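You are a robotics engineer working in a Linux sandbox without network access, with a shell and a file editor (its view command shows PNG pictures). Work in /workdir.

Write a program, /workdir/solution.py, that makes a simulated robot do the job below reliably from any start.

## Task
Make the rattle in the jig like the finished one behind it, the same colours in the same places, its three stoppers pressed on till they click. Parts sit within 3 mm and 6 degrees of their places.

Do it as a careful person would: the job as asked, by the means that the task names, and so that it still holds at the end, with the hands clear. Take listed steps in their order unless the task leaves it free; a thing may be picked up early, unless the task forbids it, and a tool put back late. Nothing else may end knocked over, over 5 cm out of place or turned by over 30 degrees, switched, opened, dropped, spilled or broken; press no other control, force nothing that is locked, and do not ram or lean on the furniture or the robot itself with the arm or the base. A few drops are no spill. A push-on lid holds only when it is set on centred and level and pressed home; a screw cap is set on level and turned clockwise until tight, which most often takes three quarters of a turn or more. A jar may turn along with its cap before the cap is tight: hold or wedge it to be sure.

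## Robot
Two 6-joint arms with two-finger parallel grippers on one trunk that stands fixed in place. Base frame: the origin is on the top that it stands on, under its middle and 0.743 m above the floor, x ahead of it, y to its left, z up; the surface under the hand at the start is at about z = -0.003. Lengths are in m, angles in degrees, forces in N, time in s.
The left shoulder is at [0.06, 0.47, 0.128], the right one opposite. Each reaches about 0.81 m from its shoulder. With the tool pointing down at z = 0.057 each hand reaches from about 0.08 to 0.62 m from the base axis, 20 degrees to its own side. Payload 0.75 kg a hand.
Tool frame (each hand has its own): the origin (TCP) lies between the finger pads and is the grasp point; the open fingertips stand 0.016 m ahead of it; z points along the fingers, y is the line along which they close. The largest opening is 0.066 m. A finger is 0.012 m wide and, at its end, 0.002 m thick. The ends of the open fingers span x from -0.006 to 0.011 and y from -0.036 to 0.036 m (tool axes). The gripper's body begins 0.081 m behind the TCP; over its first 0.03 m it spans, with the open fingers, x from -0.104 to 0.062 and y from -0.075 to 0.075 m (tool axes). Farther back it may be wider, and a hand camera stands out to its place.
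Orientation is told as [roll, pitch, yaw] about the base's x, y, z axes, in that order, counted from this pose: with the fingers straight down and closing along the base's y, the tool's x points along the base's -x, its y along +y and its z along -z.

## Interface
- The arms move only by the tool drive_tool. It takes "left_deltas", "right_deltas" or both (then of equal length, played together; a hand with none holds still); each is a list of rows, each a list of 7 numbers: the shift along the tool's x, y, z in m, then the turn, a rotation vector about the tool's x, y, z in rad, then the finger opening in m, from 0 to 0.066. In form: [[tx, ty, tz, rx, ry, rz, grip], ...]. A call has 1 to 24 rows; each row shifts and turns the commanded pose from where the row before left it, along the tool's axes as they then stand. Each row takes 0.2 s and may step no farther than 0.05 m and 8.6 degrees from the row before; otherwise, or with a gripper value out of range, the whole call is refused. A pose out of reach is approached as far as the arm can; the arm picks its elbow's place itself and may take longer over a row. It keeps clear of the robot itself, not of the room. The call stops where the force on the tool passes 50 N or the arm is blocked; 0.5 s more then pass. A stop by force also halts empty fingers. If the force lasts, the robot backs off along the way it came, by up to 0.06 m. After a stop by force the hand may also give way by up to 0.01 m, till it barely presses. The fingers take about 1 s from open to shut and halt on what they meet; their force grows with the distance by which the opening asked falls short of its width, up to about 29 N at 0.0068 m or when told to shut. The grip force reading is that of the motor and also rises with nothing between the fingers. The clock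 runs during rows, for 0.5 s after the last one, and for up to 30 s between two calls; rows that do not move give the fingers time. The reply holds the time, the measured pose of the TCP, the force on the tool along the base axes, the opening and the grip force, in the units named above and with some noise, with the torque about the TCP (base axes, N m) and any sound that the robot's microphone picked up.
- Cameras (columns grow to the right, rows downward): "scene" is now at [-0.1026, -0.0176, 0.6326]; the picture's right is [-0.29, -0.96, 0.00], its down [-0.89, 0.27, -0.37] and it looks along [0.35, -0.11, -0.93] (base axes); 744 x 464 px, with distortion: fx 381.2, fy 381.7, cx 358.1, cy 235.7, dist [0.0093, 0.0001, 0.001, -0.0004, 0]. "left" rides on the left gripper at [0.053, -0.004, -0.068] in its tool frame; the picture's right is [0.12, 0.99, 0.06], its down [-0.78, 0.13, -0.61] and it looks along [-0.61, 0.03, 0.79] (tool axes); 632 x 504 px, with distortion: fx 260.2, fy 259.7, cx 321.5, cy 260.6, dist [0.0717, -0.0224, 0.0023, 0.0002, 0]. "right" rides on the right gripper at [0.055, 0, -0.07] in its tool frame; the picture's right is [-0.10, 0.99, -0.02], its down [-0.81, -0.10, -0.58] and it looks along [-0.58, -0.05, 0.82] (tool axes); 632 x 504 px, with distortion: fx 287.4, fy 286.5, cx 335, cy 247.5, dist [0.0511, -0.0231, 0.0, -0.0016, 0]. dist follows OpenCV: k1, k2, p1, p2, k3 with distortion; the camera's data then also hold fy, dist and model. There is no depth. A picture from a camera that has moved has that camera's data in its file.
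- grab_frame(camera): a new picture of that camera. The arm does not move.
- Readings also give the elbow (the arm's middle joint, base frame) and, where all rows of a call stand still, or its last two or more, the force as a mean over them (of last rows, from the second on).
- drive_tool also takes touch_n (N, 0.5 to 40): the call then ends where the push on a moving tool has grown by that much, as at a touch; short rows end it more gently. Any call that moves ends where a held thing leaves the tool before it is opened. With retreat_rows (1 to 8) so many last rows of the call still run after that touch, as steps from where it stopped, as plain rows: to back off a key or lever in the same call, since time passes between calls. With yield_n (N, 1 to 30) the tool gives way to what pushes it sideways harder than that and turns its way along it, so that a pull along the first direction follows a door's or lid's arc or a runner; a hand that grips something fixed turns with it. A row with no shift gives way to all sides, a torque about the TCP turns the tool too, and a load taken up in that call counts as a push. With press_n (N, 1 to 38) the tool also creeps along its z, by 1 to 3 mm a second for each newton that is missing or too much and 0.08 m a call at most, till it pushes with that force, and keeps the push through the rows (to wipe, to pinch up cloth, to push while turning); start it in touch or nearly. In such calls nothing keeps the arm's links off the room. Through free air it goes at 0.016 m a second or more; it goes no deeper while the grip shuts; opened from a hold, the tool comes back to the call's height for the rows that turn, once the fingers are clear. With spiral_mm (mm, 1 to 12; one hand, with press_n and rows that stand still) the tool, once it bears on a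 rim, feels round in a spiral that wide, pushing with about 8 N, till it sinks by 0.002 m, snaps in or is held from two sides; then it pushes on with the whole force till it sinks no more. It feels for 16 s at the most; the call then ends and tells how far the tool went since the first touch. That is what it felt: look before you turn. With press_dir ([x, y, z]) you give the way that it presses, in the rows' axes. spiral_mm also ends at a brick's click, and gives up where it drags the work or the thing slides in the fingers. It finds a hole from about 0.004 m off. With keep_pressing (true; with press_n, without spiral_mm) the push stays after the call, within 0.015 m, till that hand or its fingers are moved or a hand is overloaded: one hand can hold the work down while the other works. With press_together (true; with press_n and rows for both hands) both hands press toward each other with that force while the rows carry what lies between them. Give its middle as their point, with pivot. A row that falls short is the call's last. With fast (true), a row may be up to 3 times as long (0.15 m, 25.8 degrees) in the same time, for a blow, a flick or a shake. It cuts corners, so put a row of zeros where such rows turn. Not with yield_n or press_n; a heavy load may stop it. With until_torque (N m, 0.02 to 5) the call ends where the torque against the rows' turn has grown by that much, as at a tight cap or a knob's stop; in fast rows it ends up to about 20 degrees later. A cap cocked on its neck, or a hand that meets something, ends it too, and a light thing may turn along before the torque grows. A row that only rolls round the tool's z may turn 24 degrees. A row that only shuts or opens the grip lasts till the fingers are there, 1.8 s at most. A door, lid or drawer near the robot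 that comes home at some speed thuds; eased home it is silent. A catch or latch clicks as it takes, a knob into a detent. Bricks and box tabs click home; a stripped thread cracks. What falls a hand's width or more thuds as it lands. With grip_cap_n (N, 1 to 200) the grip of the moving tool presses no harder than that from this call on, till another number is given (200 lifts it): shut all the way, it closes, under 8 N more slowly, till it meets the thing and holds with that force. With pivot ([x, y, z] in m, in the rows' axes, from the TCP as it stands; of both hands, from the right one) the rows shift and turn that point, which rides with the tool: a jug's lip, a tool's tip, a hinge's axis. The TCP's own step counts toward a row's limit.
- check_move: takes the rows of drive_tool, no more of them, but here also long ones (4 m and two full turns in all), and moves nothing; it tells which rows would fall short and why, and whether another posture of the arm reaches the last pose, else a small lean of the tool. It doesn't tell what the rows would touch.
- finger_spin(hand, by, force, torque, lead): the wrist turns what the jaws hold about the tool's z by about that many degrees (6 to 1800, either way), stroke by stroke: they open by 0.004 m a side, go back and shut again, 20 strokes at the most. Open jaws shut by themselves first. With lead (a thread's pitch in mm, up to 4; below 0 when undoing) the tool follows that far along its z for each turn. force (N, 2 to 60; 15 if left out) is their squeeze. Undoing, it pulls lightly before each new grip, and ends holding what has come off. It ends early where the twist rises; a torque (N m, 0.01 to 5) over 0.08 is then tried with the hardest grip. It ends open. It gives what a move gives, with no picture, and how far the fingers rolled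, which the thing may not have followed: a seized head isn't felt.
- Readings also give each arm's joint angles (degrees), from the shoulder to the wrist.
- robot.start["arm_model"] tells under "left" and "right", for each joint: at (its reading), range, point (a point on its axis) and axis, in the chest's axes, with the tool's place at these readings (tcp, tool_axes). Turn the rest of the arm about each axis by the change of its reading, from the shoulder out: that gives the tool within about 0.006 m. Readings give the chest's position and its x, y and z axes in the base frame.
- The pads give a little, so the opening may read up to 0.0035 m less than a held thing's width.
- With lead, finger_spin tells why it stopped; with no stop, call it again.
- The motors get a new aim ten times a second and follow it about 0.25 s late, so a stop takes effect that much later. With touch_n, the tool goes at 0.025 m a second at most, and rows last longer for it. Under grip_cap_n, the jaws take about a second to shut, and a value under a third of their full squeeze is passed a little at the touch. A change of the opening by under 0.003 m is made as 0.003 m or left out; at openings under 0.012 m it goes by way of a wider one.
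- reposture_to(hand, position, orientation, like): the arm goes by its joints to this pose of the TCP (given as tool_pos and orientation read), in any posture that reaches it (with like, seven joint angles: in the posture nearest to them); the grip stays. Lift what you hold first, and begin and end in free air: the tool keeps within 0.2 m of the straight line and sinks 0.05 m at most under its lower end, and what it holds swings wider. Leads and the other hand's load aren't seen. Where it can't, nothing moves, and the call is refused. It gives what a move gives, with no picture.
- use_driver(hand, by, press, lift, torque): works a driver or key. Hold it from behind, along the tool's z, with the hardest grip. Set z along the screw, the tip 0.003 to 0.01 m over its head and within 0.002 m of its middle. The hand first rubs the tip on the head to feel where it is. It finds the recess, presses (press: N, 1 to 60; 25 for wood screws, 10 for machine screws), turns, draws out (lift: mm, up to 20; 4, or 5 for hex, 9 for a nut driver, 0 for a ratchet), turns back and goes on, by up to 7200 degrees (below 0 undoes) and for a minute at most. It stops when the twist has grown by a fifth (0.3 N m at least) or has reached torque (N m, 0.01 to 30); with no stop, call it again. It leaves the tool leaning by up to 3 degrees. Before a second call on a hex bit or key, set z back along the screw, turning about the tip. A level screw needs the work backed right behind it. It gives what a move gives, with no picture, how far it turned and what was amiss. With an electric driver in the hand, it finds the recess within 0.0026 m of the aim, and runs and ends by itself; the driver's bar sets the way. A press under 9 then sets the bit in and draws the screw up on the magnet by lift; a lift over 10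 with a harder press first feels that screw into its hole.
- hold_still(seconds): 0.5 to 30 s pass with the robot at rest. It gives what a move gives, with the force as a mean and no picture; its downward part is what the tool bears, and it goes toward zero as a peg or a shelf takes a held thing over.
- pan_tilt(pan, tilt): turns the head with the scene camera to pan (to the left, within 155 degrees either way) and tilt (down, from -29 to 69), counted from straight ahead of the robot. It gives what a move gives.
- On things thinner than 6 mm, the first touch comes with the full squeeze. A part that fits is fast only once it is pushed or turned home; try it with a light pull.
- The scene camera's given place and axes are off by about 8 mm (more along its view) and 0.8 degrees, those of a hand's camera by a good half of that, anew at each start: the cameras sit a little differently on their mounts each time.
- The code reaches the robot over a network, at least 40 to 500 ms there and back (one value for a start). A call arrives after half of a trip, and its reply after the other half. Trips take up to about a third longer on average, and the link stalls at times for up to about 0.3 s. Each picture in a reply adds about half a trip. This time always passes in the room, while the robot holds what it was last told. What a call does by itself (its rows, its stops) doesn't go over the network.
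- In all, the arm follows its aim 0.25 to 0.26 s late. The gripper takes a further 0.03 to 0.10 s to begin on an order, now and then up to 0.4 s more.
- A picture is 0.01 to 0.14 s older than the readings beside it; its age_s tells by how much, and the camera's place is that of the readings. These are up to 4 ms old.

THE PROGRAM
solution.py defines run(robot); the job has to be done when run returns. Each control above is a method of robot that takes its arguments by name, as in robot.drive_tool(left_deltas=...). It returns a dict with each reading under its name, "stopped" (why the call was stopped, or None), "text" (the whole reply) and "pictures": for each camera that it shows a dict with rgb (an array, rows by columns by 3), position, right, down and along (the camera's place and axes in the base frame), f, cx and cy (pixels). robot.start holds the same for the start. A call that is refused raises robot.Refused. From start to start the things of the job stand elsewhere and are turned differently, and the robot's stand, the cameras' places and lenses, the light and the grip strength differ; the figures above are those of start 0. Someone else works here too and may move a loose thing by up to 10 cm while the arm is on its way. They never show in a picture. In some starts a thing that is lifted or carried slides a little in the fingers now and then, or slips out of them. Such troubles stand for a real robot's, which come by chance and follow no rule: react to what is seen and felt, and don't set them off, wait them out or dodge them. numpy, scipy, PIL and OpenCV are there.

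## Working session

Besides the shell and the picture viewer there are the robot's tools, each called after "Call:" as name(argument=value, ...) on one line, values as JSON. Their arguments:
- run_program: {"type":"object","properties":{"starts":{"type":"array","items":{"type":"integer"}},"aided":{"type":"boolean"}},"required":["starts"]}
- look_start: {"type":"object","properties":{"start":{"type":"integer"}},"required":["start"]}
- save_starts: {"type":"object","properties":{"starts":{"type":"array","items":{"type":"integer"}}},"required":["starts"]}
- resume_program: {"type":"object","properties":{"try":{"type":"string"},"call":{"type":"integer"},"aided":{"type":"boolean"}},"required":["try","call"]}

Start 0 reads:
clock: 0.0
left_tool_pos: [0.3006, 0.2919, 0.2987]
left_orientation: [0.4, 0.4, 0.0]
left_ft_force: [0.2, 0.6, 0.0]
left_ft_torque: [0.01, 0.01, -0.03]
left_opening: 0.0659
left_finger_force: 0.1
left_joint angles: [36.6, -9.7, 0.0, 87.3, -0.1, 103.0, 36.5]
left_elbow: [0.067, 0.4649, 0.4341]
right_tool_pos: [0.3957, -0.4701, 0.2044]
right_orientation: [0.2, 0.6, 0.0]
right_ft_force: [0.4, 0.9, -0.1]
right_ft_torque: [-0.02, -0.01, 0.02]
right_opening: 0.0659
right_finger_force: 0.1
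right_joint angles: [-0.1, -3.9, 0.0, 99.2, 0.2, 85.4, -0.2]
right_elbow: [0.099, -0.4698, 0.4311]
chest position: [0.0, 0.0, 0.1281]
chest axes: [[1.0, 0.0, 0.0], [0.0, 1.0, 0.0], [0.0, 0.0, 1.0]]
head pan, tilt: [-17.1, 68.6]
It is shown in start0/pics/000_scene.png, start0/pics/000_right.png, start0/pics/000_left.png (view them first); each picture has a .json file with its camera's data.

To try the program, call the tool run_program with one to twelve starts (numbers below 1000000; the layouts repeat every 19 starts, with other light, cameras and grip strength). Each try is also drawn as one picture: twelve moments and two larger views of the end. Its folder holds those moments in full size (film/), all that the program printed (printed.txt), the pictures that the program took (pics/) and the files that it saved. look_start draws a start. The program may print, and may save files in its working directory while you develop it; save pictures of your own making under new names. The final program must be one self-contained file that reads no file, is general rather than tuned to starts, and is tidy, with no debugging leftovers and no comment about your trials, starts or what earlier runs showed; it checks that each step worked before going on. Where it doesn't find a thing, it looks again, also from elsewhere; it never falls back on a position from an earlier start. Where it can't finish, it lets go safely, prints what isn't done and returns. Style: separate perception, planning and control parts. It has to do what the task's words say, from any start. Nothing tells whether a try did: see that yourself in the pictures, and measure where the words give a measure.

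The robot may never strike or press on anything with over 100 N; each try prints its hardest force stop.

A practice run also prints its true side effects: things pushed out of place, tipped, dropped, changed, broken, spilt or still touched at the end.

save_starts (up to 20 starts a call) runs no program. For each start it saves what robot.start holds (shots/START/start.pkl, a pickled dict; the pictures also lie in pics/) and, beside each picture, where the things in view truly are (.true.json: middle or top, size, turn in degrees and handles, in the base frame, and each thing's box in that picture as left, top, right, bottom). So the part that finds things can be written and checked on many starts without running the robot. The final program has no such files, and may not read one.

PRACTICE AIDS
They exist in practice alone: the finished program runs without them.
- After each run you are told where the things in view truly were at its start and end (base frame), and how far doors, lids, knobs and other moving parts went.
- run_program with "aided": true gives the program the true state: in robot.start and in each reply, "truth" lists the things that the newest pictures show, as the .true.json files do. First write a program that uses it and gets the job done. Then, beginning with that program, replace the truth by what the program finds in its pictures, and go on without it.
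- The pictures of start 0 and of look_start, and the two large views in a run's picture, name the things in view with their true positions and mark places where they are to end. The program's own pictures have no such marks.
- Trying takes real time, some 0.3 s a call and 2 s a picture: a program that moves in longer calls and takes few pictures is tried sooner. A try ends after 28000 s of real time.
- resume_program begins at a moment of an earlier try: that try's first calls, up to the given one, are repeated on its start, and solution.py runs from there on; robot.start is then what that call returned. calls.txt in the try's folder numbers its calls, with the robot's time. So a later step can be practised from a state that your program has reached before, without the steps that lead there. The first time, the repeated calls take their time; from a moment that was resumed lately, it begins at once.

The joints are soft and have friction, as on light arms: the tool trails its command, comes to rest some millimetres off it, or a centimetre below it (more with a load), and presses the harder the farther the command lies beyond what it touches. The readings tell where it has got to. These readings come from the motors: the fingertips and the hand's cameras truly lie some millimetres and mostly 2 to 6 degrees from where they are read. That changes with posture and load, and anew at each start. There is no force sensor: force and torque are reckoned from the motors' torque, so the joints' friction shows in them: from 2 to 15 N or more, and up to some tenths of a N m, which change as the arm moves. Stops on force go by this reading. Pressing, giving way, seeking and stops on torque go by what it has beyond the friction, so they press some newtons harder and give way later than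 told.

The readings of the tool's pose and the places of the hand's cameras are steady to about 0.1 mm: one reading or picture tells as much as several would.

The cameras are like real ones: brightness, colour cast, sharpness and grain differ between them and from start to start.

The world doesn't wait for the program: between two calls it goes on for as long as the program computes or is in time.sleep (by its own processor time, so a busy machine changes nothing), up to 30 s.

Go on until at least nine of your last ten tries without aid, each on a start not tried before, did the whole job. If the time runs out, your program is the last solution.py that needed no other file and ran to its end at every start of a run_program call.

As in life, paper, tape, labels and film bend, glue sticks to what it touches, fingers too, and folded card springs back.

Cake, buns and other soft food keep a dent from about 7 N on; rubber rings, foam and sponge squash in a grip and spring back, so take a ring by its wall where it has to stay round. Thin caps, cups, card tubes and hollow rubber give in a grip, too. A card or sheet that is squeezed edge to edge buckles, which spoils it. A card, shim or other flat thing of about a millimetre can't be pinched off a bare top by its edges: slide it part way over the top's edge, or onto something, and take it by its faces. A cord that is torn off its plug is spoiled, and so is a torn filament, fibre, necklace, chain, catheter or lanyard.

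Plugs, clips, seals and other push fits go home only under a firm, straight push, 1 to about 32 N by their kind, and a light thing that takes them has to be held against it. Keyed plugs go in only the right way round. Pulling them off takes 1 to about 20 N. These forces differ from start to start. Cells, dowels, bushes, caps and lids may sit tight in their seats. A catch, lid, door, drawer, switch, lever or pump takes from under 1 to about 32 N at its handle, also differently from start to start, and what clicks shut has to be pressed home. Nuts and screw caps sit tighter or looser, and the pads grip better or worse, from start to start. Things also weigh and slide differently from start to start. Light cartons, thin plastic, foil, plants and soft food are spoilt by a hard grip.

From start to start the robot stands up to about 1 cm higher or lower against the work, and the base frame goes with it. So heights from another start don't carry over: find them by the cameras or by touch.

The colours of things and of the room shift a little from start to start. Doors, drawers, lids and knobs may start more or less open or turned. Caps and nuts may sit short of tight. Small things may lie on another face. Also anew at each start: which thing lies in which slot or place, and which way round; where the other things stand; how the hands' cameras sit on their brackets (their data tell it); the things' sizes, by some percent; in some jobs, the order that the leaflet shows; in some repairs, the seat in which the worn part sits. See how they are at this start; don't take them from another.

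```bash
cd /workdir && ls -laR . | head -50 && for f in start0/pics/*.json; do echo $f; cat $f; echo; done; nproc; free -g; python3 -c "import cv2, scipy, numpy; print(cv2.__version__, scipy.__version__, numpy.__version__)"; python3 --version
```

```text
.:
total 16
drwxr-xr-x  4 agent agent 4096 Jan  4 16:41 .
drwxr-xr-x 22 root  root  4096 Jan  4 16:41 ..
drwxr-xr-x  2 agent agent 4096 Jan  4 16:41 pics
drwxr-xr-x  3 agent agent 4096 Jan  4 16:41 start0

./pics:
total 8
drwxr-xr-x 2 agent agent 4096 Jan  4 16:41 .
drwxr-xr-x 4 agent agent 4096 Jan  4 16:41 ..

./start0:
total 12
drwxr-xr-x 3 agent agent 4096 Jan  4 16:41 .
drwxr-xr-x 4 agent agent 4096 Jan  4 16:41 ..
drwxr-xr-x 2 agent agent 4096 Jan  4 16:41 pics

./start0/pics:
total 1228
drwxr-xr-x 2 agent agent   4096 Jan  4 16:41 .
drwxr-xr-x 3 agent agent   4096 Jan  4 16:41 ..
-rw-r--r-- 1 agent agent    277 Jan  1  1970 000_left.json
-rw-r--r-- 1 agent agent 311143 Jan  1  1970 000_left.png
-rw-r--r-- 1 agent agent    276 Jan  1  1970 000_right.json
-rw-r--r-- 1 agent agent 397881 Jan  1  1970 000_right.png
-rw-r--r-- 1 agent agent    277 Jan  1  1970 000_scene.json
-rw-r--r-- 1 agent agent 523938 Jan  1  1970 000_scene.png
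start0/pics/000_left.json
{"position": [0.2489, 0.2897, 0.3677], "right": [-0.1218, 0.9914, -0.0481], "down": [0.7865, 0.1259, 0.6046], "along": [0.6054, 0.0358, -0.7951], "f": 260.2, "cx": 321.5, "cy": 260.6, "fy": 259.7, "dist": [0.0717, -0.0224, 0.0023, 0.0002, 0], "model": "radial", "age_s": 0.048}
start0/pics/000_right.json
{"position": [0.3412, -0.4695, 0.2755], "right": [0.1029, 0.9944, 0.0218], "down": [0.8168, -0.0969, 0.5688], "along": [0.5677, -0.0406, -0.8222], "f": 287.4, "cx": 335.0, "cy": 247.5, "fy": 286.5, "dist": [0.0511, -0.0231, 0.0, -0.0016, 0], "model": "radial", "age_s": 0.043}
start0/pics/000_scene.json
{"position": [-0.1026, -0.0176, 0.6326], "right": [-0.2945, -0.9557, 0.0], "down": [-0.8896, 0.2741, -0.3652], "along": [0.349, -0.1076, -0.9309], "f": 381.2, "cx": 358.1, "cy": 235.7, "fy": 381.7, "dist": [0.0093, 0.0001, 0.001, -0.0004, 0], "model": "radial", "age_s": 0.021}
2
               total        used        free      shared  buff/cache   available
Mem:               3           0           3           0           0           3
Swap:              0           0           0
4.12.0 1.16.1 2.3.5
Python 3.13.15
```

View /workdir/start0/pics/000_scene.png

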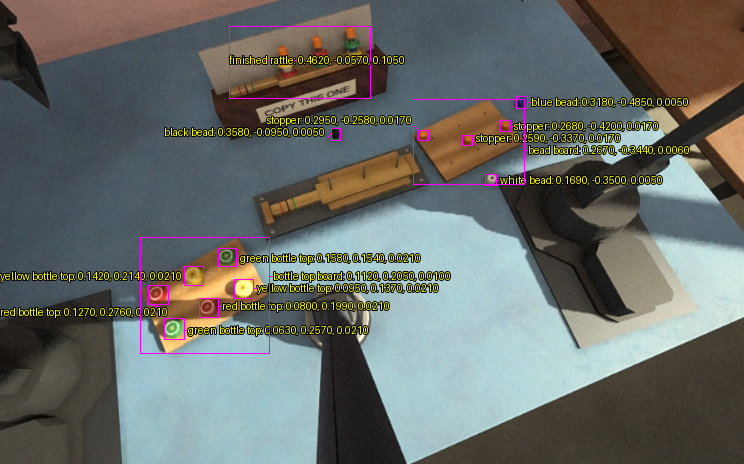

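View /workdir/start0/pics/000_right.png

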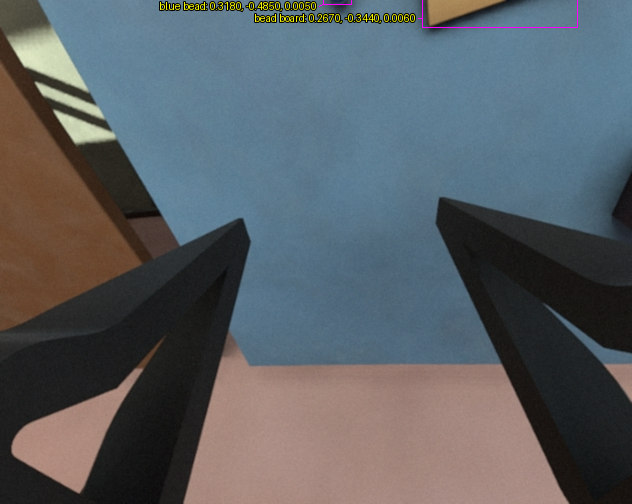

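View /workdir/start0/pics/000_left.png

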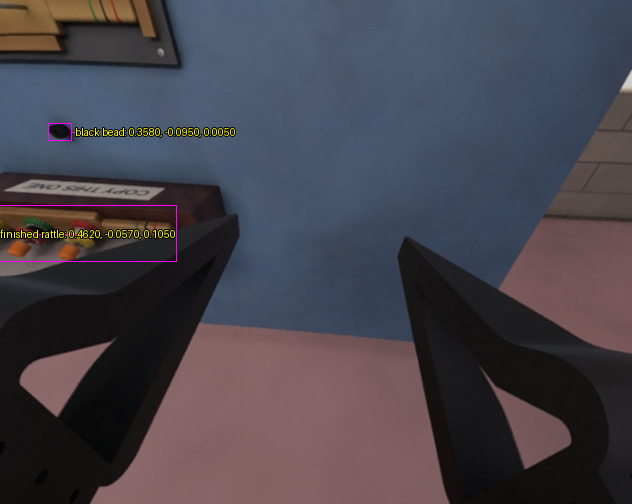

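Call:
save_starts(starts=[0,1,2,3,4,5,6,7,8,9,10,11,12,13,14,15,16,17,18])

```text
shots/0: start.pkl, pics/000_scene.true.json, pics/000_right.true.json, pics/000_left.true.json
shots/1: start.pkl, pics/000_scene.true.json, pics/000_right.true.json, pics/000_left.true.json
shots/2: start.pkl, pics/000_scene.true.json, pics/000_right.true.json, pics/000_left.true.json
shots/3: start.pkl, pics/000_scene.true.json, pics/000_right.true.json, pics/000_left.true.json
shots/4: start.pkl, pics/000_scene.true.json, pics/000_right.true.json, pics/000_left.true.json
shots/5: start.pkl, pics/000_scene.true.json, pics/000_right.true.json, pics/000_left.true.json
shots/6: start.pkl, pics/000_scene.true.json, pics/000_right.true.json, pics/000_left.true.json
shots/7: start.pkl, pics/000_scene.true.json, pics/000_right.true.json, pics/000_left.true.json
shots/8: start.pkl, pics/000_scene.true.json, pics/000_right.true.json, pics/000_left.true.json
shots/9: start.pkl, pics/000_scene.true.json, pics/000_right.true.json, pics/000_left.true.json
shots/10: start.pkl, pics/000_scene.true.json, pics/000_right.true.json, pics/000_left.true.json
shots/11: start.pkl, pics/000_scene.true.json, pics/000_right.true.json, pics/000_left.true.json
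shots/12: start.pkl, pics/000_scene.true.json, pics/000_right.true.json, pics/000_left.true.json
shots/13: start.pkl, pics/000_scene.true.json, pics/000_right.true.json, pics/000_left.true.json
shots/14: start.pkl, pics/000_scene.true.json, pics/000_right.true.json, pics/000_left.true.json
shots/15: start.pkl, pics/000_scene.true.json, pics/000_right.true.json, pics/000_left.true.json
shots/16: start.pkl, pics/000_scene.true.json, pics/000_right.true.json, pics/000_left.true.json
shots/17: start.pkl, pics/000_scene.true.json, pics/000_right.true.json, pics/000_left.true.json
shots/18: start.pkl, pics/000_scene.true.json, pics/000_right.true.json, pics/000_left.true.json
```

Call:
look_start(start=1)

```text
clock: 0.0
left_tool_pos: [0.2955, 0.1961, 0.2674]
left_orientation: [0.5, 0.3, -0.1]
left_ft_force: [0.0, 0.2, 0.6]
left_ft_torque: [0.07, 0.06, 0.03]
left_opening: 0.066
left_finger_force: 0.0
left_joint angles: [49.3, 1.2, 0.0, 81.1, 0.0, 98.3, 49.2]
left_elbow: [0.103, 0.42, 0.427]
right_tool_pos: [0.3485, -0.0638, 0.2137]
right_orientation: [-0.7, 0.5, 0.1]
right_ft_force: [0.8, 0.5, 0.9]
right_ft_torque: [0.04, -0.02, 0.04]
right_opening: 0.066
right_finger_force: 0.0
right_joint angles: [54.6, 31.5, 0.0, 46.8, 0.1, 102.6, 54.5]
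right_elbow: [0.1801, -0.3008, 0.353]
chest position: [-0.0001, 0.0002, 0.128]
chest axes: [[1.0, -0.0004, 0.0], [0.0004, 1.0, 0.0], [0.0, 0.0, 1.0]]
head pan, tilt: [-15.6, 58.4]
pictures: runs/002_start1/pics/000_scene.png, runs/002_start1/pics/000_right.png, runs/002_start1/pics/000_left.png
```

```bash
cd /workdir && cat shots/0/pics/000_scene.true.json; echo; ls shots/0/pics; python3 -c "
import pickle
d=pickle.load(open('shots/0/start.pkl','rb'))
for k,v in d.items():
    if k=='pictures':
        for c,p in v.items(): print(c,{a:(b if a!='rgb' else b.shape) for a,b in p.items()})
    else: print(k,':',v)
"
```

```text
{"time_s": 0.0, "things": [{"name": "red bottle top", "centre": [0.127, 0.276, 0.021], "size": [0.032, 0.031, 0.007], "yaw": 94.0, "tilt": 0, "foot_top_z": [0.018, 0.025], "box": [148, 285, 168, 304]}, {"name": "white bead", "centre": [0.169, -0.35, 0.005], "size": [0.017, 0.017, 0.016], "yaw": 107.0, "tilt": 0, "foot_top_z": [-0.003, 0.013], "box": [485, 174, 496, 185]}, {"name": "yellow bottle top", "centre": [0.142, 0.214, 0.021], "size": [0.032, 0.031, 0.007], "yaw": -76.0, "tilt": 0, "foot_top_z": [0.018, 0.025], "box": [184, 266, 203, 285]}, {"name": "green bottle top", "centre": [0.063, 0.257, 0.021], "size": [0.032, 0.031, 0.007], "yaw": -68.0, "tilt": 0, "foot_top_z": [0.018, 0.025], "box": [164, 318, 184, 339]}, {"name": "black bead", "centre": [0.358, -0.095, 0.005], "size": [0.017, 0.017, 0.016], "yaw": -108.0, "tilt": 0, "foot_top_z": [-0.003, 0.013], "box": [331, 128, 340, 140]}, {"name": "red bottle top", "centre": [0.08, 0.199, 0.021], "size": [0.032, 0.031, 0.007], "yaw": 112.0, "tilt": 0, "foot_top_z": [0.018, 0.025], "box": [199, 298, 218, 317]}, {"name": "yellow bottle top", "centre": [0.095, 0.137, 0.021], "size": [0.032, 0.031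, 0.007], "yaw": 109.0, "tilt": 0, "foot_top_z": [0.018, 0.025], "box": [234, 279, 253, 298]}, {"name": "blue bead", "centre": [0.318, -0.485, 0.005], "size": [0.017, 0.017, 0.016], "yaw": -47.0, "tilt": 0, "foot_top_z": [-0.003, 0.013], "box": [516, 96, 527, 108]}, {"name": "green bottle top", "centre": [0.158, 0.154, 0.021], "size": [0.032, 0.031, 0.007], "yaw": 89.0, "tilt": 0, "foot_top_z": [0.018, 0.025], "box": [218, 248, 236, 266]}, {"name": "stopper", "centre": [0.295, -0.258, 0.017], "size": [0.016, 0.016, 0.016], "yaw": -97.0, "tilt": 0, "foot_top_z": [0.009, 0.025], "box": [418, 130, 428, 140]}, {"name": "stopper", "centre": [0.259, -0.337, 0.017], "size": [0.016, 0.016, 0.016], "yaw": -16.0, "tilt": 0, "foot_top_z": [0.009, 0.025], "box": [462, 135, 472, 145]}, {"name": "stopper", "centre": [0.268, -0.42, 0.017], "size": [0.016, 0.016, 0.016], "yaw": 8.0, "tilt": 0, "foot_top_z": [0.009, 0.025], "box": [500, 120, 510, 131]}, {"name": "bead board", "centre": [0.267, -0.344, 0.006], "size": [0.182, 0.121, 0.018], "yaw": -79.0, "tilt": 0, "foot_top_z": [-0.003, 0.015], "box": [413, 99, 524, 184]}, {"name": "bottle top board", "centre": [0.112, 0.205, 0.01], "size": [0.182, 0.121, 0.026], "yaw": -75.0, "tilt": 0, "foot_top_z": [-0.003, 0.023], "box": [140, 237, 269, 353]}, {"name": "finished rattle", "centre": [0.462, -0.057, 0.105], "size": [0.27, 0.044, 0.061], "yaw": -86.0, "tilt": 20, "foot_top_z": [0.069, 0.141], "box": [229, 26, 370, 98]}]}
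000_left.json
000_left.png
000_left.true.json
000_right.json
000_right.png
000_right.true.json
000_scene.json
000_scene.png
000_scene.true.json
stopped : None
text : clock: 0.0
left_tool_pos: [0.3006, 0.2919, 0.2987]
left_orientation: [0.4, 0.4, 0.0]
left_ft_force: [0.2, 0.6, 0.0]
left_ft_torque: [0.01, 0.01, -0.03]
left_opening: 0.0659
left_finger_force: 0.1
left_joint angles: [36.6, -9.7, 0.0, 87.3, -0.1, 103.0, 36.5]
left_elbow: [0.067, 0.4649, 0.4341]
right_tool_pos: [0.3957, -0.4701, 0.2044]
right_orientation: [0.2, 0.6, 0.0]
right_ft_force: [0.4, 0.9, -0.1]
right_ft_torque: [-0.02, -0.01, 0.02]
right_opening: 0.0659
right_finger_force: 0.1
right_joint angles: [-0.1, -3.9, 0.0, 99.2, 0.2, 85.4, -0.2]
right_elbow: [0.099, -0.4698, 0.4311]
chest position: [0.0, 0.0, 0.1281]
chest axes: [[1.0, 0.0, 0.0], [0.0, 1.0, 0.0], [0.0, 0.0, 1.0]]
head pan, tilt: [-17.1, 68.6]
clock : 0.0
left_tool_pos : [0.3006, 0.2919, 0.2987]
left_orientation : [0.4, 0.4, 0.0]
left_ft_force : [0.2, 0.6, 0.0]
left_ft_torque : [0.01, 0.01, -0.03]
left_opening : 0.0659
left_finger_force : 0.1
left_joint angles : [36.6, -9.7, 0.0, 87.3, -0.1, 103.0, 36.5]
left_elbow : [0.067, 0.4649, 0.4341]
right_tool_pos : [0.3957, -0.4701, 0.2044]
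right_orientation : [0.2, 0.6, 0.0]
right_ft_force : [0.4, 0.9, -0.1]
right_ft_torque : [-0.02, -0.01, 0.02]
right_opening : 0.0659
right_finger_force : 0.1
right_joint angles : [-0.1, -3.9, 0.0, 99.2, 0.2, 85.4, -0.2]
right_elbow : [0.099, -0.4698, 0.4311]
chest position : [0.0, 0.0, 0.1281]
chest axes : [[1.0, 0.0, 0.0], [0.0, 1.0, 0.0], [0.0, 0.0, 1.0]]
head pan, tilt : [-17.1, 68.6]
scene {'position': array([-0.1026, -0.0176,  0.6326]), 'right': array([-0.2945, -0.9557,  0.    ]), 'down': array([-0.8896,  0.2741, -0.3652]), 'along': array([ 0.349 , -0.1076, -0.9309]), 'f': 381.2, 'cx': 358.1, 'cy': 235.7, 'fy': 381.7, 'dist': array([ 0.0093,  0.0001,  0.001 , -0.0004,  0.    ]), 'model': 'radial', 'age_s': 0.021, 'rgb': (464, 744, 3)}
right {'position': array([ 0.3412, -0.4695,  0.2755]), 'right': array([0.1029, 0.9944, 0.0218]), 'down': array([ 0.8168, -0.0969,  0.5688]), 'along': array([ 0.5677, -0.0406, -0.8222]), 'f': 287.4, 'cx': 335.0, 'cy': 247.5, 'fy': 286.5, 'dist': array([ 0.0511, -0.0231,  0.    , -0.0016,  0.    ]), 'model': 'radial', 'age_s': 0.043, 'rgb': (504, 632, 3)}
left {'position': array([0.2489, 0.2897, 0.3677]), 'right': array([-0.1218,  0.9914, -0.0481]), 'down': array([0.7865, 0.1259, 0.6046]), 'along': array([ 0.6054,  0.0358, -0.7951]), 'f': 260.2, 'cx': 321.5, 'cy': 260.6, 'fy': 259.7, 'dist': array([ 0.0717, -0.0224,  0.0023,  0.0002,  0.    ]), 'model': 'radial', 'age_s': 0.048, 'rgb': (504, 632, 3)}
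arm_model : {'left': {'at': [36.56, -9.7, 0.0, 87.26, -0.07, 103.02, 36.54], 'range': [[-175.0, 175.0], [-104.0, 70.0], [0.0, 0.0], [2.0, 178.0], [-175.0, 175.0], [-105.0, 126.0], [-175.0, 175.0]], 'point': [[0.06, 0.47, -0.048], [0.06, 0.47, 0.0], [0.06, 0.47, 0.0], [0.0666, 0.4651, 0.3058], [0.2234, 0.3488, 0.3489], [0.3019, 0.2906, 0.3704], [0.3011, 0.2914, 0.2657]], 'axis': [[0.0, 0.0, -1.0], [0.5956, 0.8033, 0.0], [0.0, 0.0, 0.0], [0.5956, 0.8033, 0.0], [-0.7844, 0.5817, -0.2154], [0.5954, 0.8034, 0.0011], [0.0075, -0.007, 0.9999]], 'slides': [False, False, False, False, False, False, False], 'tcp': [0.3005, 0.292, 0.1707], 'tool_axes': [[-1.0, -0.0007, 0.0067], [-0.0007, 1.0, 0.007], [-0.0067, 0.007, -1.0]]}, 'right': {'at': [-0.14, -3.93, 0.0, 99.17, 0.18, 85.38, -0.19], 'range': [[-175.0, 175.0], [-104.0, 70.0], [0.0, 0.0], [2.0, 178.0], [-175.0, 175.0], [-105.0, 126.0], [-175.0, 175.0]], 'point': [[0.06, -0.47, -0.048], [0.06, -0.47, 0.0], [0.06, -0.47, 0.0], [0.0989, -0.4701, 0.3034], [0.298, -0.4706, 0.2851], [0.3976, -0.4708, 0.276], [0.3965, -0.4705, 0.1712]], 'axis': [[0.0, 0.0, 1.0], [0.0024, 1.0, 0.0], [0.0, 0.0, 0.0], [0.0024, 1.0, 0.0], [0.9958, -0.0024, -0.0914], [0.0027, 1.0, 0.0031], [-0.0109, 0.0031, -0.9999]], 'slides': [False, False, False, False, False, False, False], 'tcp': [0.3955, -0.4702, 0.0763], 'tool_axes': [[-0.9999, 0.0001, 0.0101], [0.0002, 1.0, 0.0031], [-0.0101, 0.0031, -0.9999]]}}
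```

View /workdir/runs/002_start1/pics/000_scene.png

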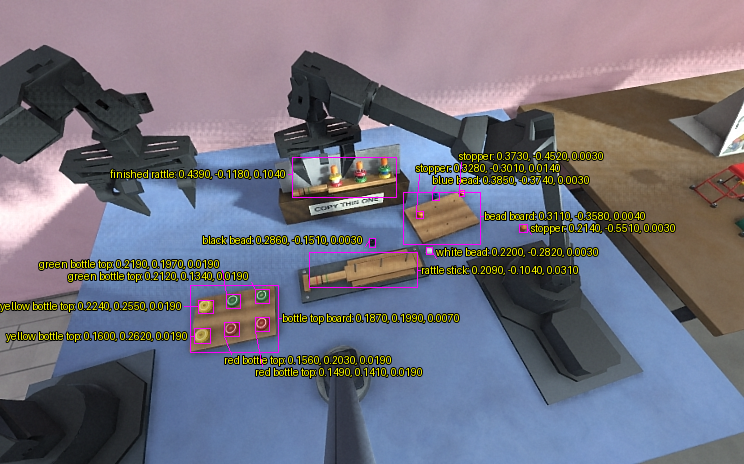

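```bash
cd /workdir && mkdir -p dev && python3 -c "
import json
for s in range(19):
    seen={}
    for c in ['scene','left','right']:
        d=json.load(open(f'shots/{s}/pics/000_{c}.true.json'))
        for t in d['things']:
            seen[(t['name'],tuple(t['centre']))]=t
    print('---',s)
    for k in sorted(seen):
        t=seen[k]
        if 'bottle top' in t['name'] and 'board' not in t['name'] and s>3 and t['tilt']==0 and t['centre'][2]>0.012: continue
        print('  ',t['name'],t['centre'],t['size'],t['yaw'],t['tilt'],t['foot_top_z'], {a:b for a,b in t.items() if a not in ('name','centre','size','yaw','tilt','foot_top_z','box')} or '')
" | head -150
python3 -c "
import cv2,pickle,numpy as np
ims=[pickle.load(open(f'/workdir/shots/{s}/start.pkl','rb'))['pictures']['scene']['rgb'] for s in range(19)]
print([i.shape for i in ims])
"
```

```text
--- 0
   bead board [0.267, -0.344, 0.006] [0.182, 0.121, 0.018] -79.0 0 [-0.003, 0.015] 
   black bead [0.358, -0.095, 0.005] [0.017, 0.017, 0.016] -108.0 0 [-0.003, 0.013] 
   blue bead [0.318, -0.485, 0.005] [0.017, 0.017, 0.016] -47.0 0 [-0.003, 0.013] 
   bottle top board [0.112, 0.205, 0.01] [0.182, 0.121, 0.026] -75.0 0 [-0.003, 0.023] 
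   finished rattle [0.462, -0.057, 0.105] [0.27, 0.044, 0.061] -86.0 20 [0.069, 0.141] 
   green bottle top [0.063, 0.257, 0.021] [0.032, 0.031, 0.007] -68.0 0 [0.018, 0.025] 
   green bottle top [0.158, 0.154, 0.021] [0.032, 0.031, 0.007] 89.0 0 [0.018, 0.025] 
   red bottle top [0.08, 0.199, 0.021] [0.032, 0.031, 0.007] 112.0 0 [0.018, 0.025] 
   red bottle top [0.127, 0.276, 0.021] [0.032, 0.031, 0.007] 94.0 0 [0.018, 0.025] 
   stopper [0.259, -0.337, 0.017] [0.016, 0.016, 0.016] -16.0 0 [0.009, 0.025] 
   stopper [0.268, -0.42, 0.017] [0.016, 0.016, 0.016] 8.0 0 [0.009, 0.025] 
   stopper [0.295, -0.258, 0.017] [0.016, 0.016, 0.016] -97.0 0 [0.009, 0.025] 
   white bead [0.169, -0.35, 0.005] [0.017, 0.017, 0.016] 107.0 0 [-0.003, 0.013] 
   yellow bottle top [0.095, 0.137, 0.021] [0.032, 0.031, 0.007] 109.0 0 [0.018, 0.025] 
   yellow bottle top [0.142, 0.214, 0.021] [0.032, 0.031, 0.007] -76.0 0 [0.018, 0.025] 
--- 1
   bead board [0.311, -0.358, 0.004] [0.174, 0.116, 0.017] -84.0 0 [-0.005, 0.012] 
   black bead [0.286, -0.151, 0.003] [0.016, 0.016, 0.015] -165.0 180 [-0.005, 0.01] 
   blue bead [0.385, -0.374, 0.003] [0.016, 0.016, 0.015] 17.0 0 [-0.005, 0.01] 
   bottle top board [0.187, 0.199, 0.007] [0.174, 0.116, 0.025] -96.0 0 [-0.005, 0.02] 
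   finished rattle [0.439, -0.118, 0.104] [0.27, 0.044, 0.061] -94.0 20 [0.067, 0.14] 
   green bottle top [0.212, 0.134, 0.019] [0.031, 0.029, 0.006] 96.0 0 [0.016, 0.022] 
   green bottle top [0.219, 0.197, 0.019] [0.031, 0.029, 0.006] 89.0 0 [0.016, 0.022] 
   rattle stick [0.209, -0.104, 0.031] [0.261, 0.043, 0.052] -94.0 0 [0.005, 0.057] 
   red bottle top [0.149, 0.141, 0.019] [0.031, 0.029, 0.006] -99.0 0 [0.016, 0.022] 
   red bottle top [0.156, 0.203, 0.019] [0.031, 0.029, 0.006] 99.0 0 [0.016, 0.022] 
   stopper [0.214, -0.551, 0.003] [0.015, 0.015, 0.015] -74.0 0 [-0.005, 0.01] 
   stopper [0.328, -0.301, 0.014] [0.015, 0.015, 0.015] 105.0 0 [0.007, 0.022] 
   stopper [0.373, -0.452, 0.003] [0.015, 0.015, 0.015] 50.0 0 [-0.005, 0.01] 
   white bead [0.22, -0.282, 0.003] [0.016, 0.016, 0.015] -26.0 90 [-0.005, 0.011] 
   yellow bottle top [0.16, 0.262, 0.019] [0.031, 0.029, 0.006] 83.0 0 [0.016, 0.022] 
   yellow bottle top [0.224, 0.255, 0.019] [0.031, 0.029, 0.006] -94.0 0 [0.016, 0.022] 
--- 2
   bead board [0.243, -0.413, 0.006] [0.172, 0.115, 0.017] -88.0 0 [-0.002, 0.015] 
   black bead [0.304, -0.263, 0.005] [0.016, 0.016, 0.015] -81.0 0 [-0.002, 0.013] 
   blue bead [0.435, -0.51, 0.005] [0.016, 0.016, 0.015] -96.0 0 [-0.002, 0.013] 
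   bottle top board [0.337, 0.175, 0.01] [0.172, 0.115, 0.025] -84.0 0 [-0.002, 0.023] 
   finished rattle [0.555, -0.113, 0.106] [0.27, 0.044, 0.061] -93.0 20 [0.07, 0.142] 
   green bottle top [0.314, 0.113, 0.021] [0.031, 0.029, 0.006] -90.0 0 [0.018, 0.024] 
   green bottle top [0.368, 0.178, 0.021] [0.031, 0.029, 0.006] 108.0 0 [0.018, 0.024] 
   rattle stick [0.325, -0.102, 0.033] [0.258, 0.042, 0.051] -93.0 0 [0.007, 0.059] 
   red bottle top [0.306, 0.173, 0.021] [0.031, 0.029, 0.006] 109.0 0 [0.018, 0.024] 
   red bottle top [0.362, 0.239, 0.021] [0.031, 0.029, 0.006] -72.0 0 [0.018, 0.024] 
   stopper [0.243, -0.368, 0.017] [0.015, 0.015, 0.015] -177.0 0 [0.009, 0.024] 
   stopper [0.252, -0.429, 0.017] [0.015, 0.015, 0.015] -34.0 0 [0.009, 0.024] 
   stopper [0.261, -0.463, 0.017] [0.015, 0.015, 0.015] -52.0 0 [0.009, 0.024] 
   white bead [0.187, -0.338, 0.017] [0.016, 0.016, 0.015] 72.0 0 [0.009, 0.024] 
   yellow bottle top [0.302, 0.231, 0.021] [0.031, 0.029, 0.006] -74.0 0 [0.018, 0.024] 
   yellow bottle top [0.373, 0.119, 0.021] [0.031, 0.029, 0.006] -72.0 0 [0.018, 0.024] 
--- 3
   bead board [0.322, -0.376, 0.006] [0.175, 0.117, 0.018] -83.0 0 [-0.002, 0.015] 
   black bead [0.402, -0.295, 0.005] [0.016, 0.016, 0.016] 116.0 0 [-0.002, 0.013] 
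   blue bead [0.413, -0.473, 0.005] [0.016, 0.016, 0.016] -2.0 0 [-0.002, 0.013] 
   bottle top board [0.275, 0.219, 0.01] [0.175, 0.117, 0.025] -87.0 0 [-0.002, 0.023] 
   finished rattle [0.503, -0.055, 0.106] [0.27, 0.044, 0.061] -84.0 20 [0.07, 0.142] 
   green bottle top [0.243, 0.218, 0.022] [0.031, 0.03, 0.006] 91.0 0 [0.018, 0.025] 
   green bottle top [0.309, 0.162, 0.022] [0.031, 0.03, 0.006] -88.0 0 [0.018, 0.025] 
   rattle stick [0.273, -0.077, 0.033] [0.263, 0.043, 0.052] -84.0 0 [0.007, 0.06] 
   red bottle top [0.241, 0.277, 0.022] [0.031, 0.03, 0.006] 84.0 0 [0.018, 0.025] 
   red bottle top [0.245, 0.157, 0.022] [0.031, 0.03, 0.006] 65.0 0 [0.018, 0.025] 
   stopper [0.334, -0.244, 0.005] [0.016, 0.016, 0.016] 46.0 0 [-0.002, 0.013] 
   stopper [0.345, -0.358, 0.017] [0.016, 0.016, 0.016] -154.0 0 [0.009, 0.025] 
   stopper [0.364, -0.455, 0.017] [0.016, 0.016, 0.016] -165.0 0 [0.009, 0.025] 
   white bead [0.251, -0.415, 0.005] [0.016, 0.016, 0.016] -178.0 0 [-0.002, 0.013] 
   yellow bottle top [0.301, 0.282, 0.022] [0.031, 0.03, 0.006] 117.0 0 [0.018, 0.025] 
   yellow bottle top [0.305, 0.221, 0.022] [0.031, 0.03, 0.006] -107.0 0 [0.018, 0.025] 
--- 4
   bead board [0.278, -0.284, -0.001] [0.171, 0.114, 0.017] -87.0 0 [-0.01, 0.007] 
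   black bead [0.165, -0.209, -0.002] [0.016, 0.016, 0.015] 60.0 0 [-0.01, 0.005] 
   blue bead [0.37, -0.265, -0.002] [0.016, 0.016, 0.015] -117.0 0 [-0.01, 0.005] 
   bottle top board [0.389, 0.297, 0.003] [0.171, 0.114, 0.025] -89.0 0 [-0.01, 0.015] 
   finished rattle [0.483, -0.001, 0.099] [0.27, 0.044, 0.061] -89.0 20 [0.063, 0.135] 
   rattle stick [0.253, -0.004, 0.025] [0.256, 0.042, 0.051] -89.0 0 [0.0, 0.051] 
   stopper [0.302, -0.425, -0.002] [0.015, 0.015, 0.015] 3.0 0 [-0.01, 0.005] 
   stopper [0.303, -0.202, 0.009] [0.015, 0.015, 0.015] 116.0 0 [0.002, 0.017] 
   stopper [0.304, -0.306, 0.009] [0.015, 0.015, 0.015] -29.0 0 [0.002, 0.017] 
   white bead [0.187, -0.366, -0.002] [0.016, 0.016, 0.015] 88.0 0 [-0.01, 0.005] 
--- 5
   bead board [0.282, -0.403, 0.005] [0.179, 0.119, 0.018] -61.0 0 [-0.004, 0.014] 
   black bead [0.524, -0.484, 0.004] [0.017, 0.017, 0.016] 80.0 0 [-0.004, 0.012] 
   blue bead [0.329, -0.333, 0.004] [0.017, 0.017, 0.016] -32.0 0 [-0.004, 0.012] 
   bottle top board [0.306, 0.177, 0.009] [0.179, 0.119, 0.026] -141.0 0 [-0.004, 0.022] 
   finished rattle [0.619, -0.106, 0.105] [0.27, 0.044, 0.061] -89.0 20 [0.068, 0.141] 
   rattle stick [0.388, -0.109, 0.033] [0.268, 0.044, 0.053] -89.0 0 [0.006, 0.059] 
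   stopper [0.262, -0.347, 0.016] [0.016, 0.016, 0.016] -148.0 0 [0.008, 0.024] 
   stopper [0.293, -0.378, 0.016] [0.016, 0.016, 0.016] -180.0 0 [0.008, 0.024] 
   stopper [0.356, -0.461, 0.016] [0.016, 0.016, 0.016] 121.0 0 [0.008, 0.024] 
   white bead [0.429, -0.54, 0.004] [0.017, 0.017, 0.016] 91.0 0 [-0.004, 0.012] 
--- 6
   bead board [-0.018, -0.264, 0.007] [0.177, 0.118, 0.018] -109.0 0 [-0.002, 0.015] 
   black bead [-0.061, -0.111, 0.006] [0.016, 0.016, 0.016] 134.0 0 [-0.002, 0.013] 
   blue bead [0.16, -0.115, 0.006] [0.016, 0.016, 0.016] -174.0 0 [-0.002, 0.013] 
   bottle top board [0.437, 0.143, 0.011] [0.177, 0.118, 0.026] -128.0 0 [-0.002, 0.023] 
   finished rattle [0.354, -0.146, 0.106] [0.27, 0.044, 0.061] -131.0 20 [0.07, 0.143] 
   rattle stick [0.18, 0.005, 0.034] [0.266, 0.043, 0.053] -131.0 0 [0.008, 0.061] 
   stopper [-0.043, -0.315, 0.017] [0.016, 0.016, 0.016] -123.0 0 [0.01, 0.025] 
   stopper [-0.004, -0.25, 0.017] [0.016, 0.016, 0.016] -67.0 0 [0.01, 0.025] 
   stopper [0.028, -0.206, 0.017] [0.016, 0.016, 0.016] 61.0 0 [0.01, 0.025] 
   white bead [0.131, -0.196, 0.006] [0.016, 0.016, 0.016] 153.0 0 [-0.002, 0.013] 
--- 7
   bead board [0.385, -0.287, 0.007] [0.193, 0.129, 0.019] -63.0 0 [-0.003, 0.017] 
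   black bead [0.217, -0.254, 0.006] [0.018, 0.018, 0.017] 167.0 0 [-0.003, 0.014] 
   blue bead [0.393, -0.095, 0.006] [0.018, 0.018, 0.017] -44.0 0 [-0.003, 0.014] 
   bottle top board [0.167, 0.289, 0.011] [0.193, 0.129, 0.028] -109.0 0 [-0.003, 0.025] 
   stopper [0.363, -0.436, 0.006] [0.017, 0.017, 0.017] 112.0 0 [-0.003, 0.014] 
   stopper [0.384, -0.193, 0.019] [0.017, 0.017, 0.017] -33.0 0 [0.01, 0.027] 
   stopper [0.446, -0.312, 0.019] [0.017, 0.017, 0.017] 91.0 0 [0.01, 0.027] 
   white bead [0.35, -0.125, 0.006] [0.018, 0.018, 0.017] -59.0 0 [-0.003, 0.014] 
--- 8
   bead board [0.256, -0.361, 0.004] [0.175, 0.117, 0.017] -77.0 0 [-0.005, 0.012] 
   black bead [0.464, -0.118, 0.003] [0.016, 0.016, 0.016] -49.0 0 [-0.005, 0.01] 
   blue bead [0.441, -0.459, 0.003] [0.016, 0.016, 0.016] 73.0 0 [-0.005, 0.01] 
   bottle top board [0.45, 0.24, 0.007] [0.175, 0.117, 0.025] -115.0 0 [-0.005, 0.02] 
   finished rattle [0.567, -0.083, 0.104] [0.27, 0.044, 0.061] -90.0 20 [0.067, 0.14] 
   rattle stick [0.336, -0.09, 0.031] [0.262, 0.043, 0.052] -90.0 0 [0.005, 0.057] 
   stopper [0.265, -0.283, 0.014] [0.016, 0.016, 0.016] -153.0 0 [0.006, 0.022] 
   stopper [0.278, -0.399, 0.014] [0.016, 0.016, 0.016] -145.0 0 [0.006, 0.022] 
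   stopper [0.4, -0.233, 0.003] [0.016, 0.016, 0.016] 48.0 0 [-0.005, 0.01] 
   white bead [0.249, -0.122, 0.003] [0.016, 0.016, 0.016] 40.0 0 [-0.005, 0.01] 
--- 9
   bead board [0.328, -0.348, 0.005] [0.167, 0.111, 0.017] -87.0 0 [-0.003, 0.014] 
   black bead [0.425, -0.199, 0.005] [0.015, 0.015, 0.015] -72.0 0 [-0.003, 0.012] 
   blue bead [0.279, -0.452, 0.005] [0.015, 0.015, 0.015] -174.0 0 [-0.003, 0.012] 
   bottle top board [0.286, 0.201, 0.009] [0.167, 0.111, 0.024] -113.0 0 [-0.003, 0.021] 
   finished rattle [0.538, -0.043, 0.106] [0.27, 0.044, 0.061] -89.0 20 [0.07, 0.143] 
   rattle stick [0.309, -0.059, 0.031] [0.25, 0.041, 0.05] -89.0 0 [0.006, 0.056] 
   stopper [0.347, -0.284, 0.016] [0.015, 0.015, 0.015] -82.0 0 [0.008, 0.023] 
   stopper [0.348, -0.326, 0.016] [0.015, 0.015, 0.015] -59.0 0 [0.008, 0.023] 
   stopper [0.373, -0.486, 0.005] [0.015, 0.015, 0.015] -6.0 0 [-0.003, 0.012] 
   white bead [0.372, -0.332, 0.016] [0.015, 0.015, 0.015] -170.0 0 [0.008, 0.023] 
--- 10
   bead board [0.366, 0.345, 0.008] [0.172, 0.115, 0.017] 82.0 0 [-0.001, 0.016] 
   black bead [0.241, 0.243, 0.007] [0.016, 0.016, 0.015] -146.0 0 [-0.001, 0.014] 
   blue bead [0.285, 0.159, 0.007] [0.016, 0.016, 0.015] -105.0 0 [-0.001, 0.014] 
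   bottle top board [0.241, -0.269, 0.011] [0.172, 0.115, 0.025] 114.0 0 [-0.001, 0.024] 
   finished rattle [0.112, 0.024, 0.108] [0.27, 0.044, 0.061] 91.0 20 [0.071, 0.144] 
   rattle stick [0.342, 0.027, 0.034] [0.259, 0.042, 0.052] 91.0 0 [0.009, 0.06] 
   stopper [0.315, 0.298, 0.018] [0.015, 0.015, 0.015] -57.0 0 [0.01, 0.026] 
   stopper [0.345, 0.316, 0.018] [0.015, 0.015, 0.015] 77.0 0 [0.01, 0.026] 
   stopper [0.359, 0.449, 0.007] [0.015, 0.015, 0.015] -51.0 0 [-0.001, 0.014] 
   white bead [0.318, 0.336, 0.018] [0.016, 0.016, 0.015] -141.0 0 [0.01, 0.026] 
--- 11
   bead board [0.346, -0.346, 0.008] [0.183, 0.122, 0.018] -46.0 0 [-0.001, 0.018] 
   black bead [0.365, -0.046, 0.007] [0.017, 0.017, 0.016] 116.0 0 [-0.001, 0.015] 
   blue bead [0.334, -0.067, 0.007] [0.017, 0.017, 0.016] -37.0 180 [-0.001, 0.015] 
   bottle top board [0.324, 0.244, 0.012] [0.183, 0.122, 0.026] -85.0 0 [-0.001, 0.026] 
   finished rattle [0.479, -0.053, 0.108] [0.27, 0.044, 0.061] -85.0 20 [0.072, 0.144] 
   rattle stick [0.249, -0.072, 0.037] [0.274, 0.045, 0.055] -85.0 0 [0.009, 0.064] 
   stopper [0.315, -0.487, 0.007] [0.016, 0.016, 0.016] 109.0 0 [-0.001, 0.015] 
[(464, 744, 3), (464, 744, 3), (464, 744, 3), (464, 744, 3), (464, 744, 3), (464, 744, 3), (464, 744, 3), (464, 744, 3), (464, 744, 3), (464, 744, 3), (464, 744, 3), (464, 744, 3), (464, 744, 3), (464, 744, 3), (464, 744, 3), (464, 744, 3), (464, 744, 3), (464, 744, 3), (464, 744, 3)]Exception ignored on flushing sys.stdout:
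BrokenPipeError: [Errno 32] Broken pipe
```

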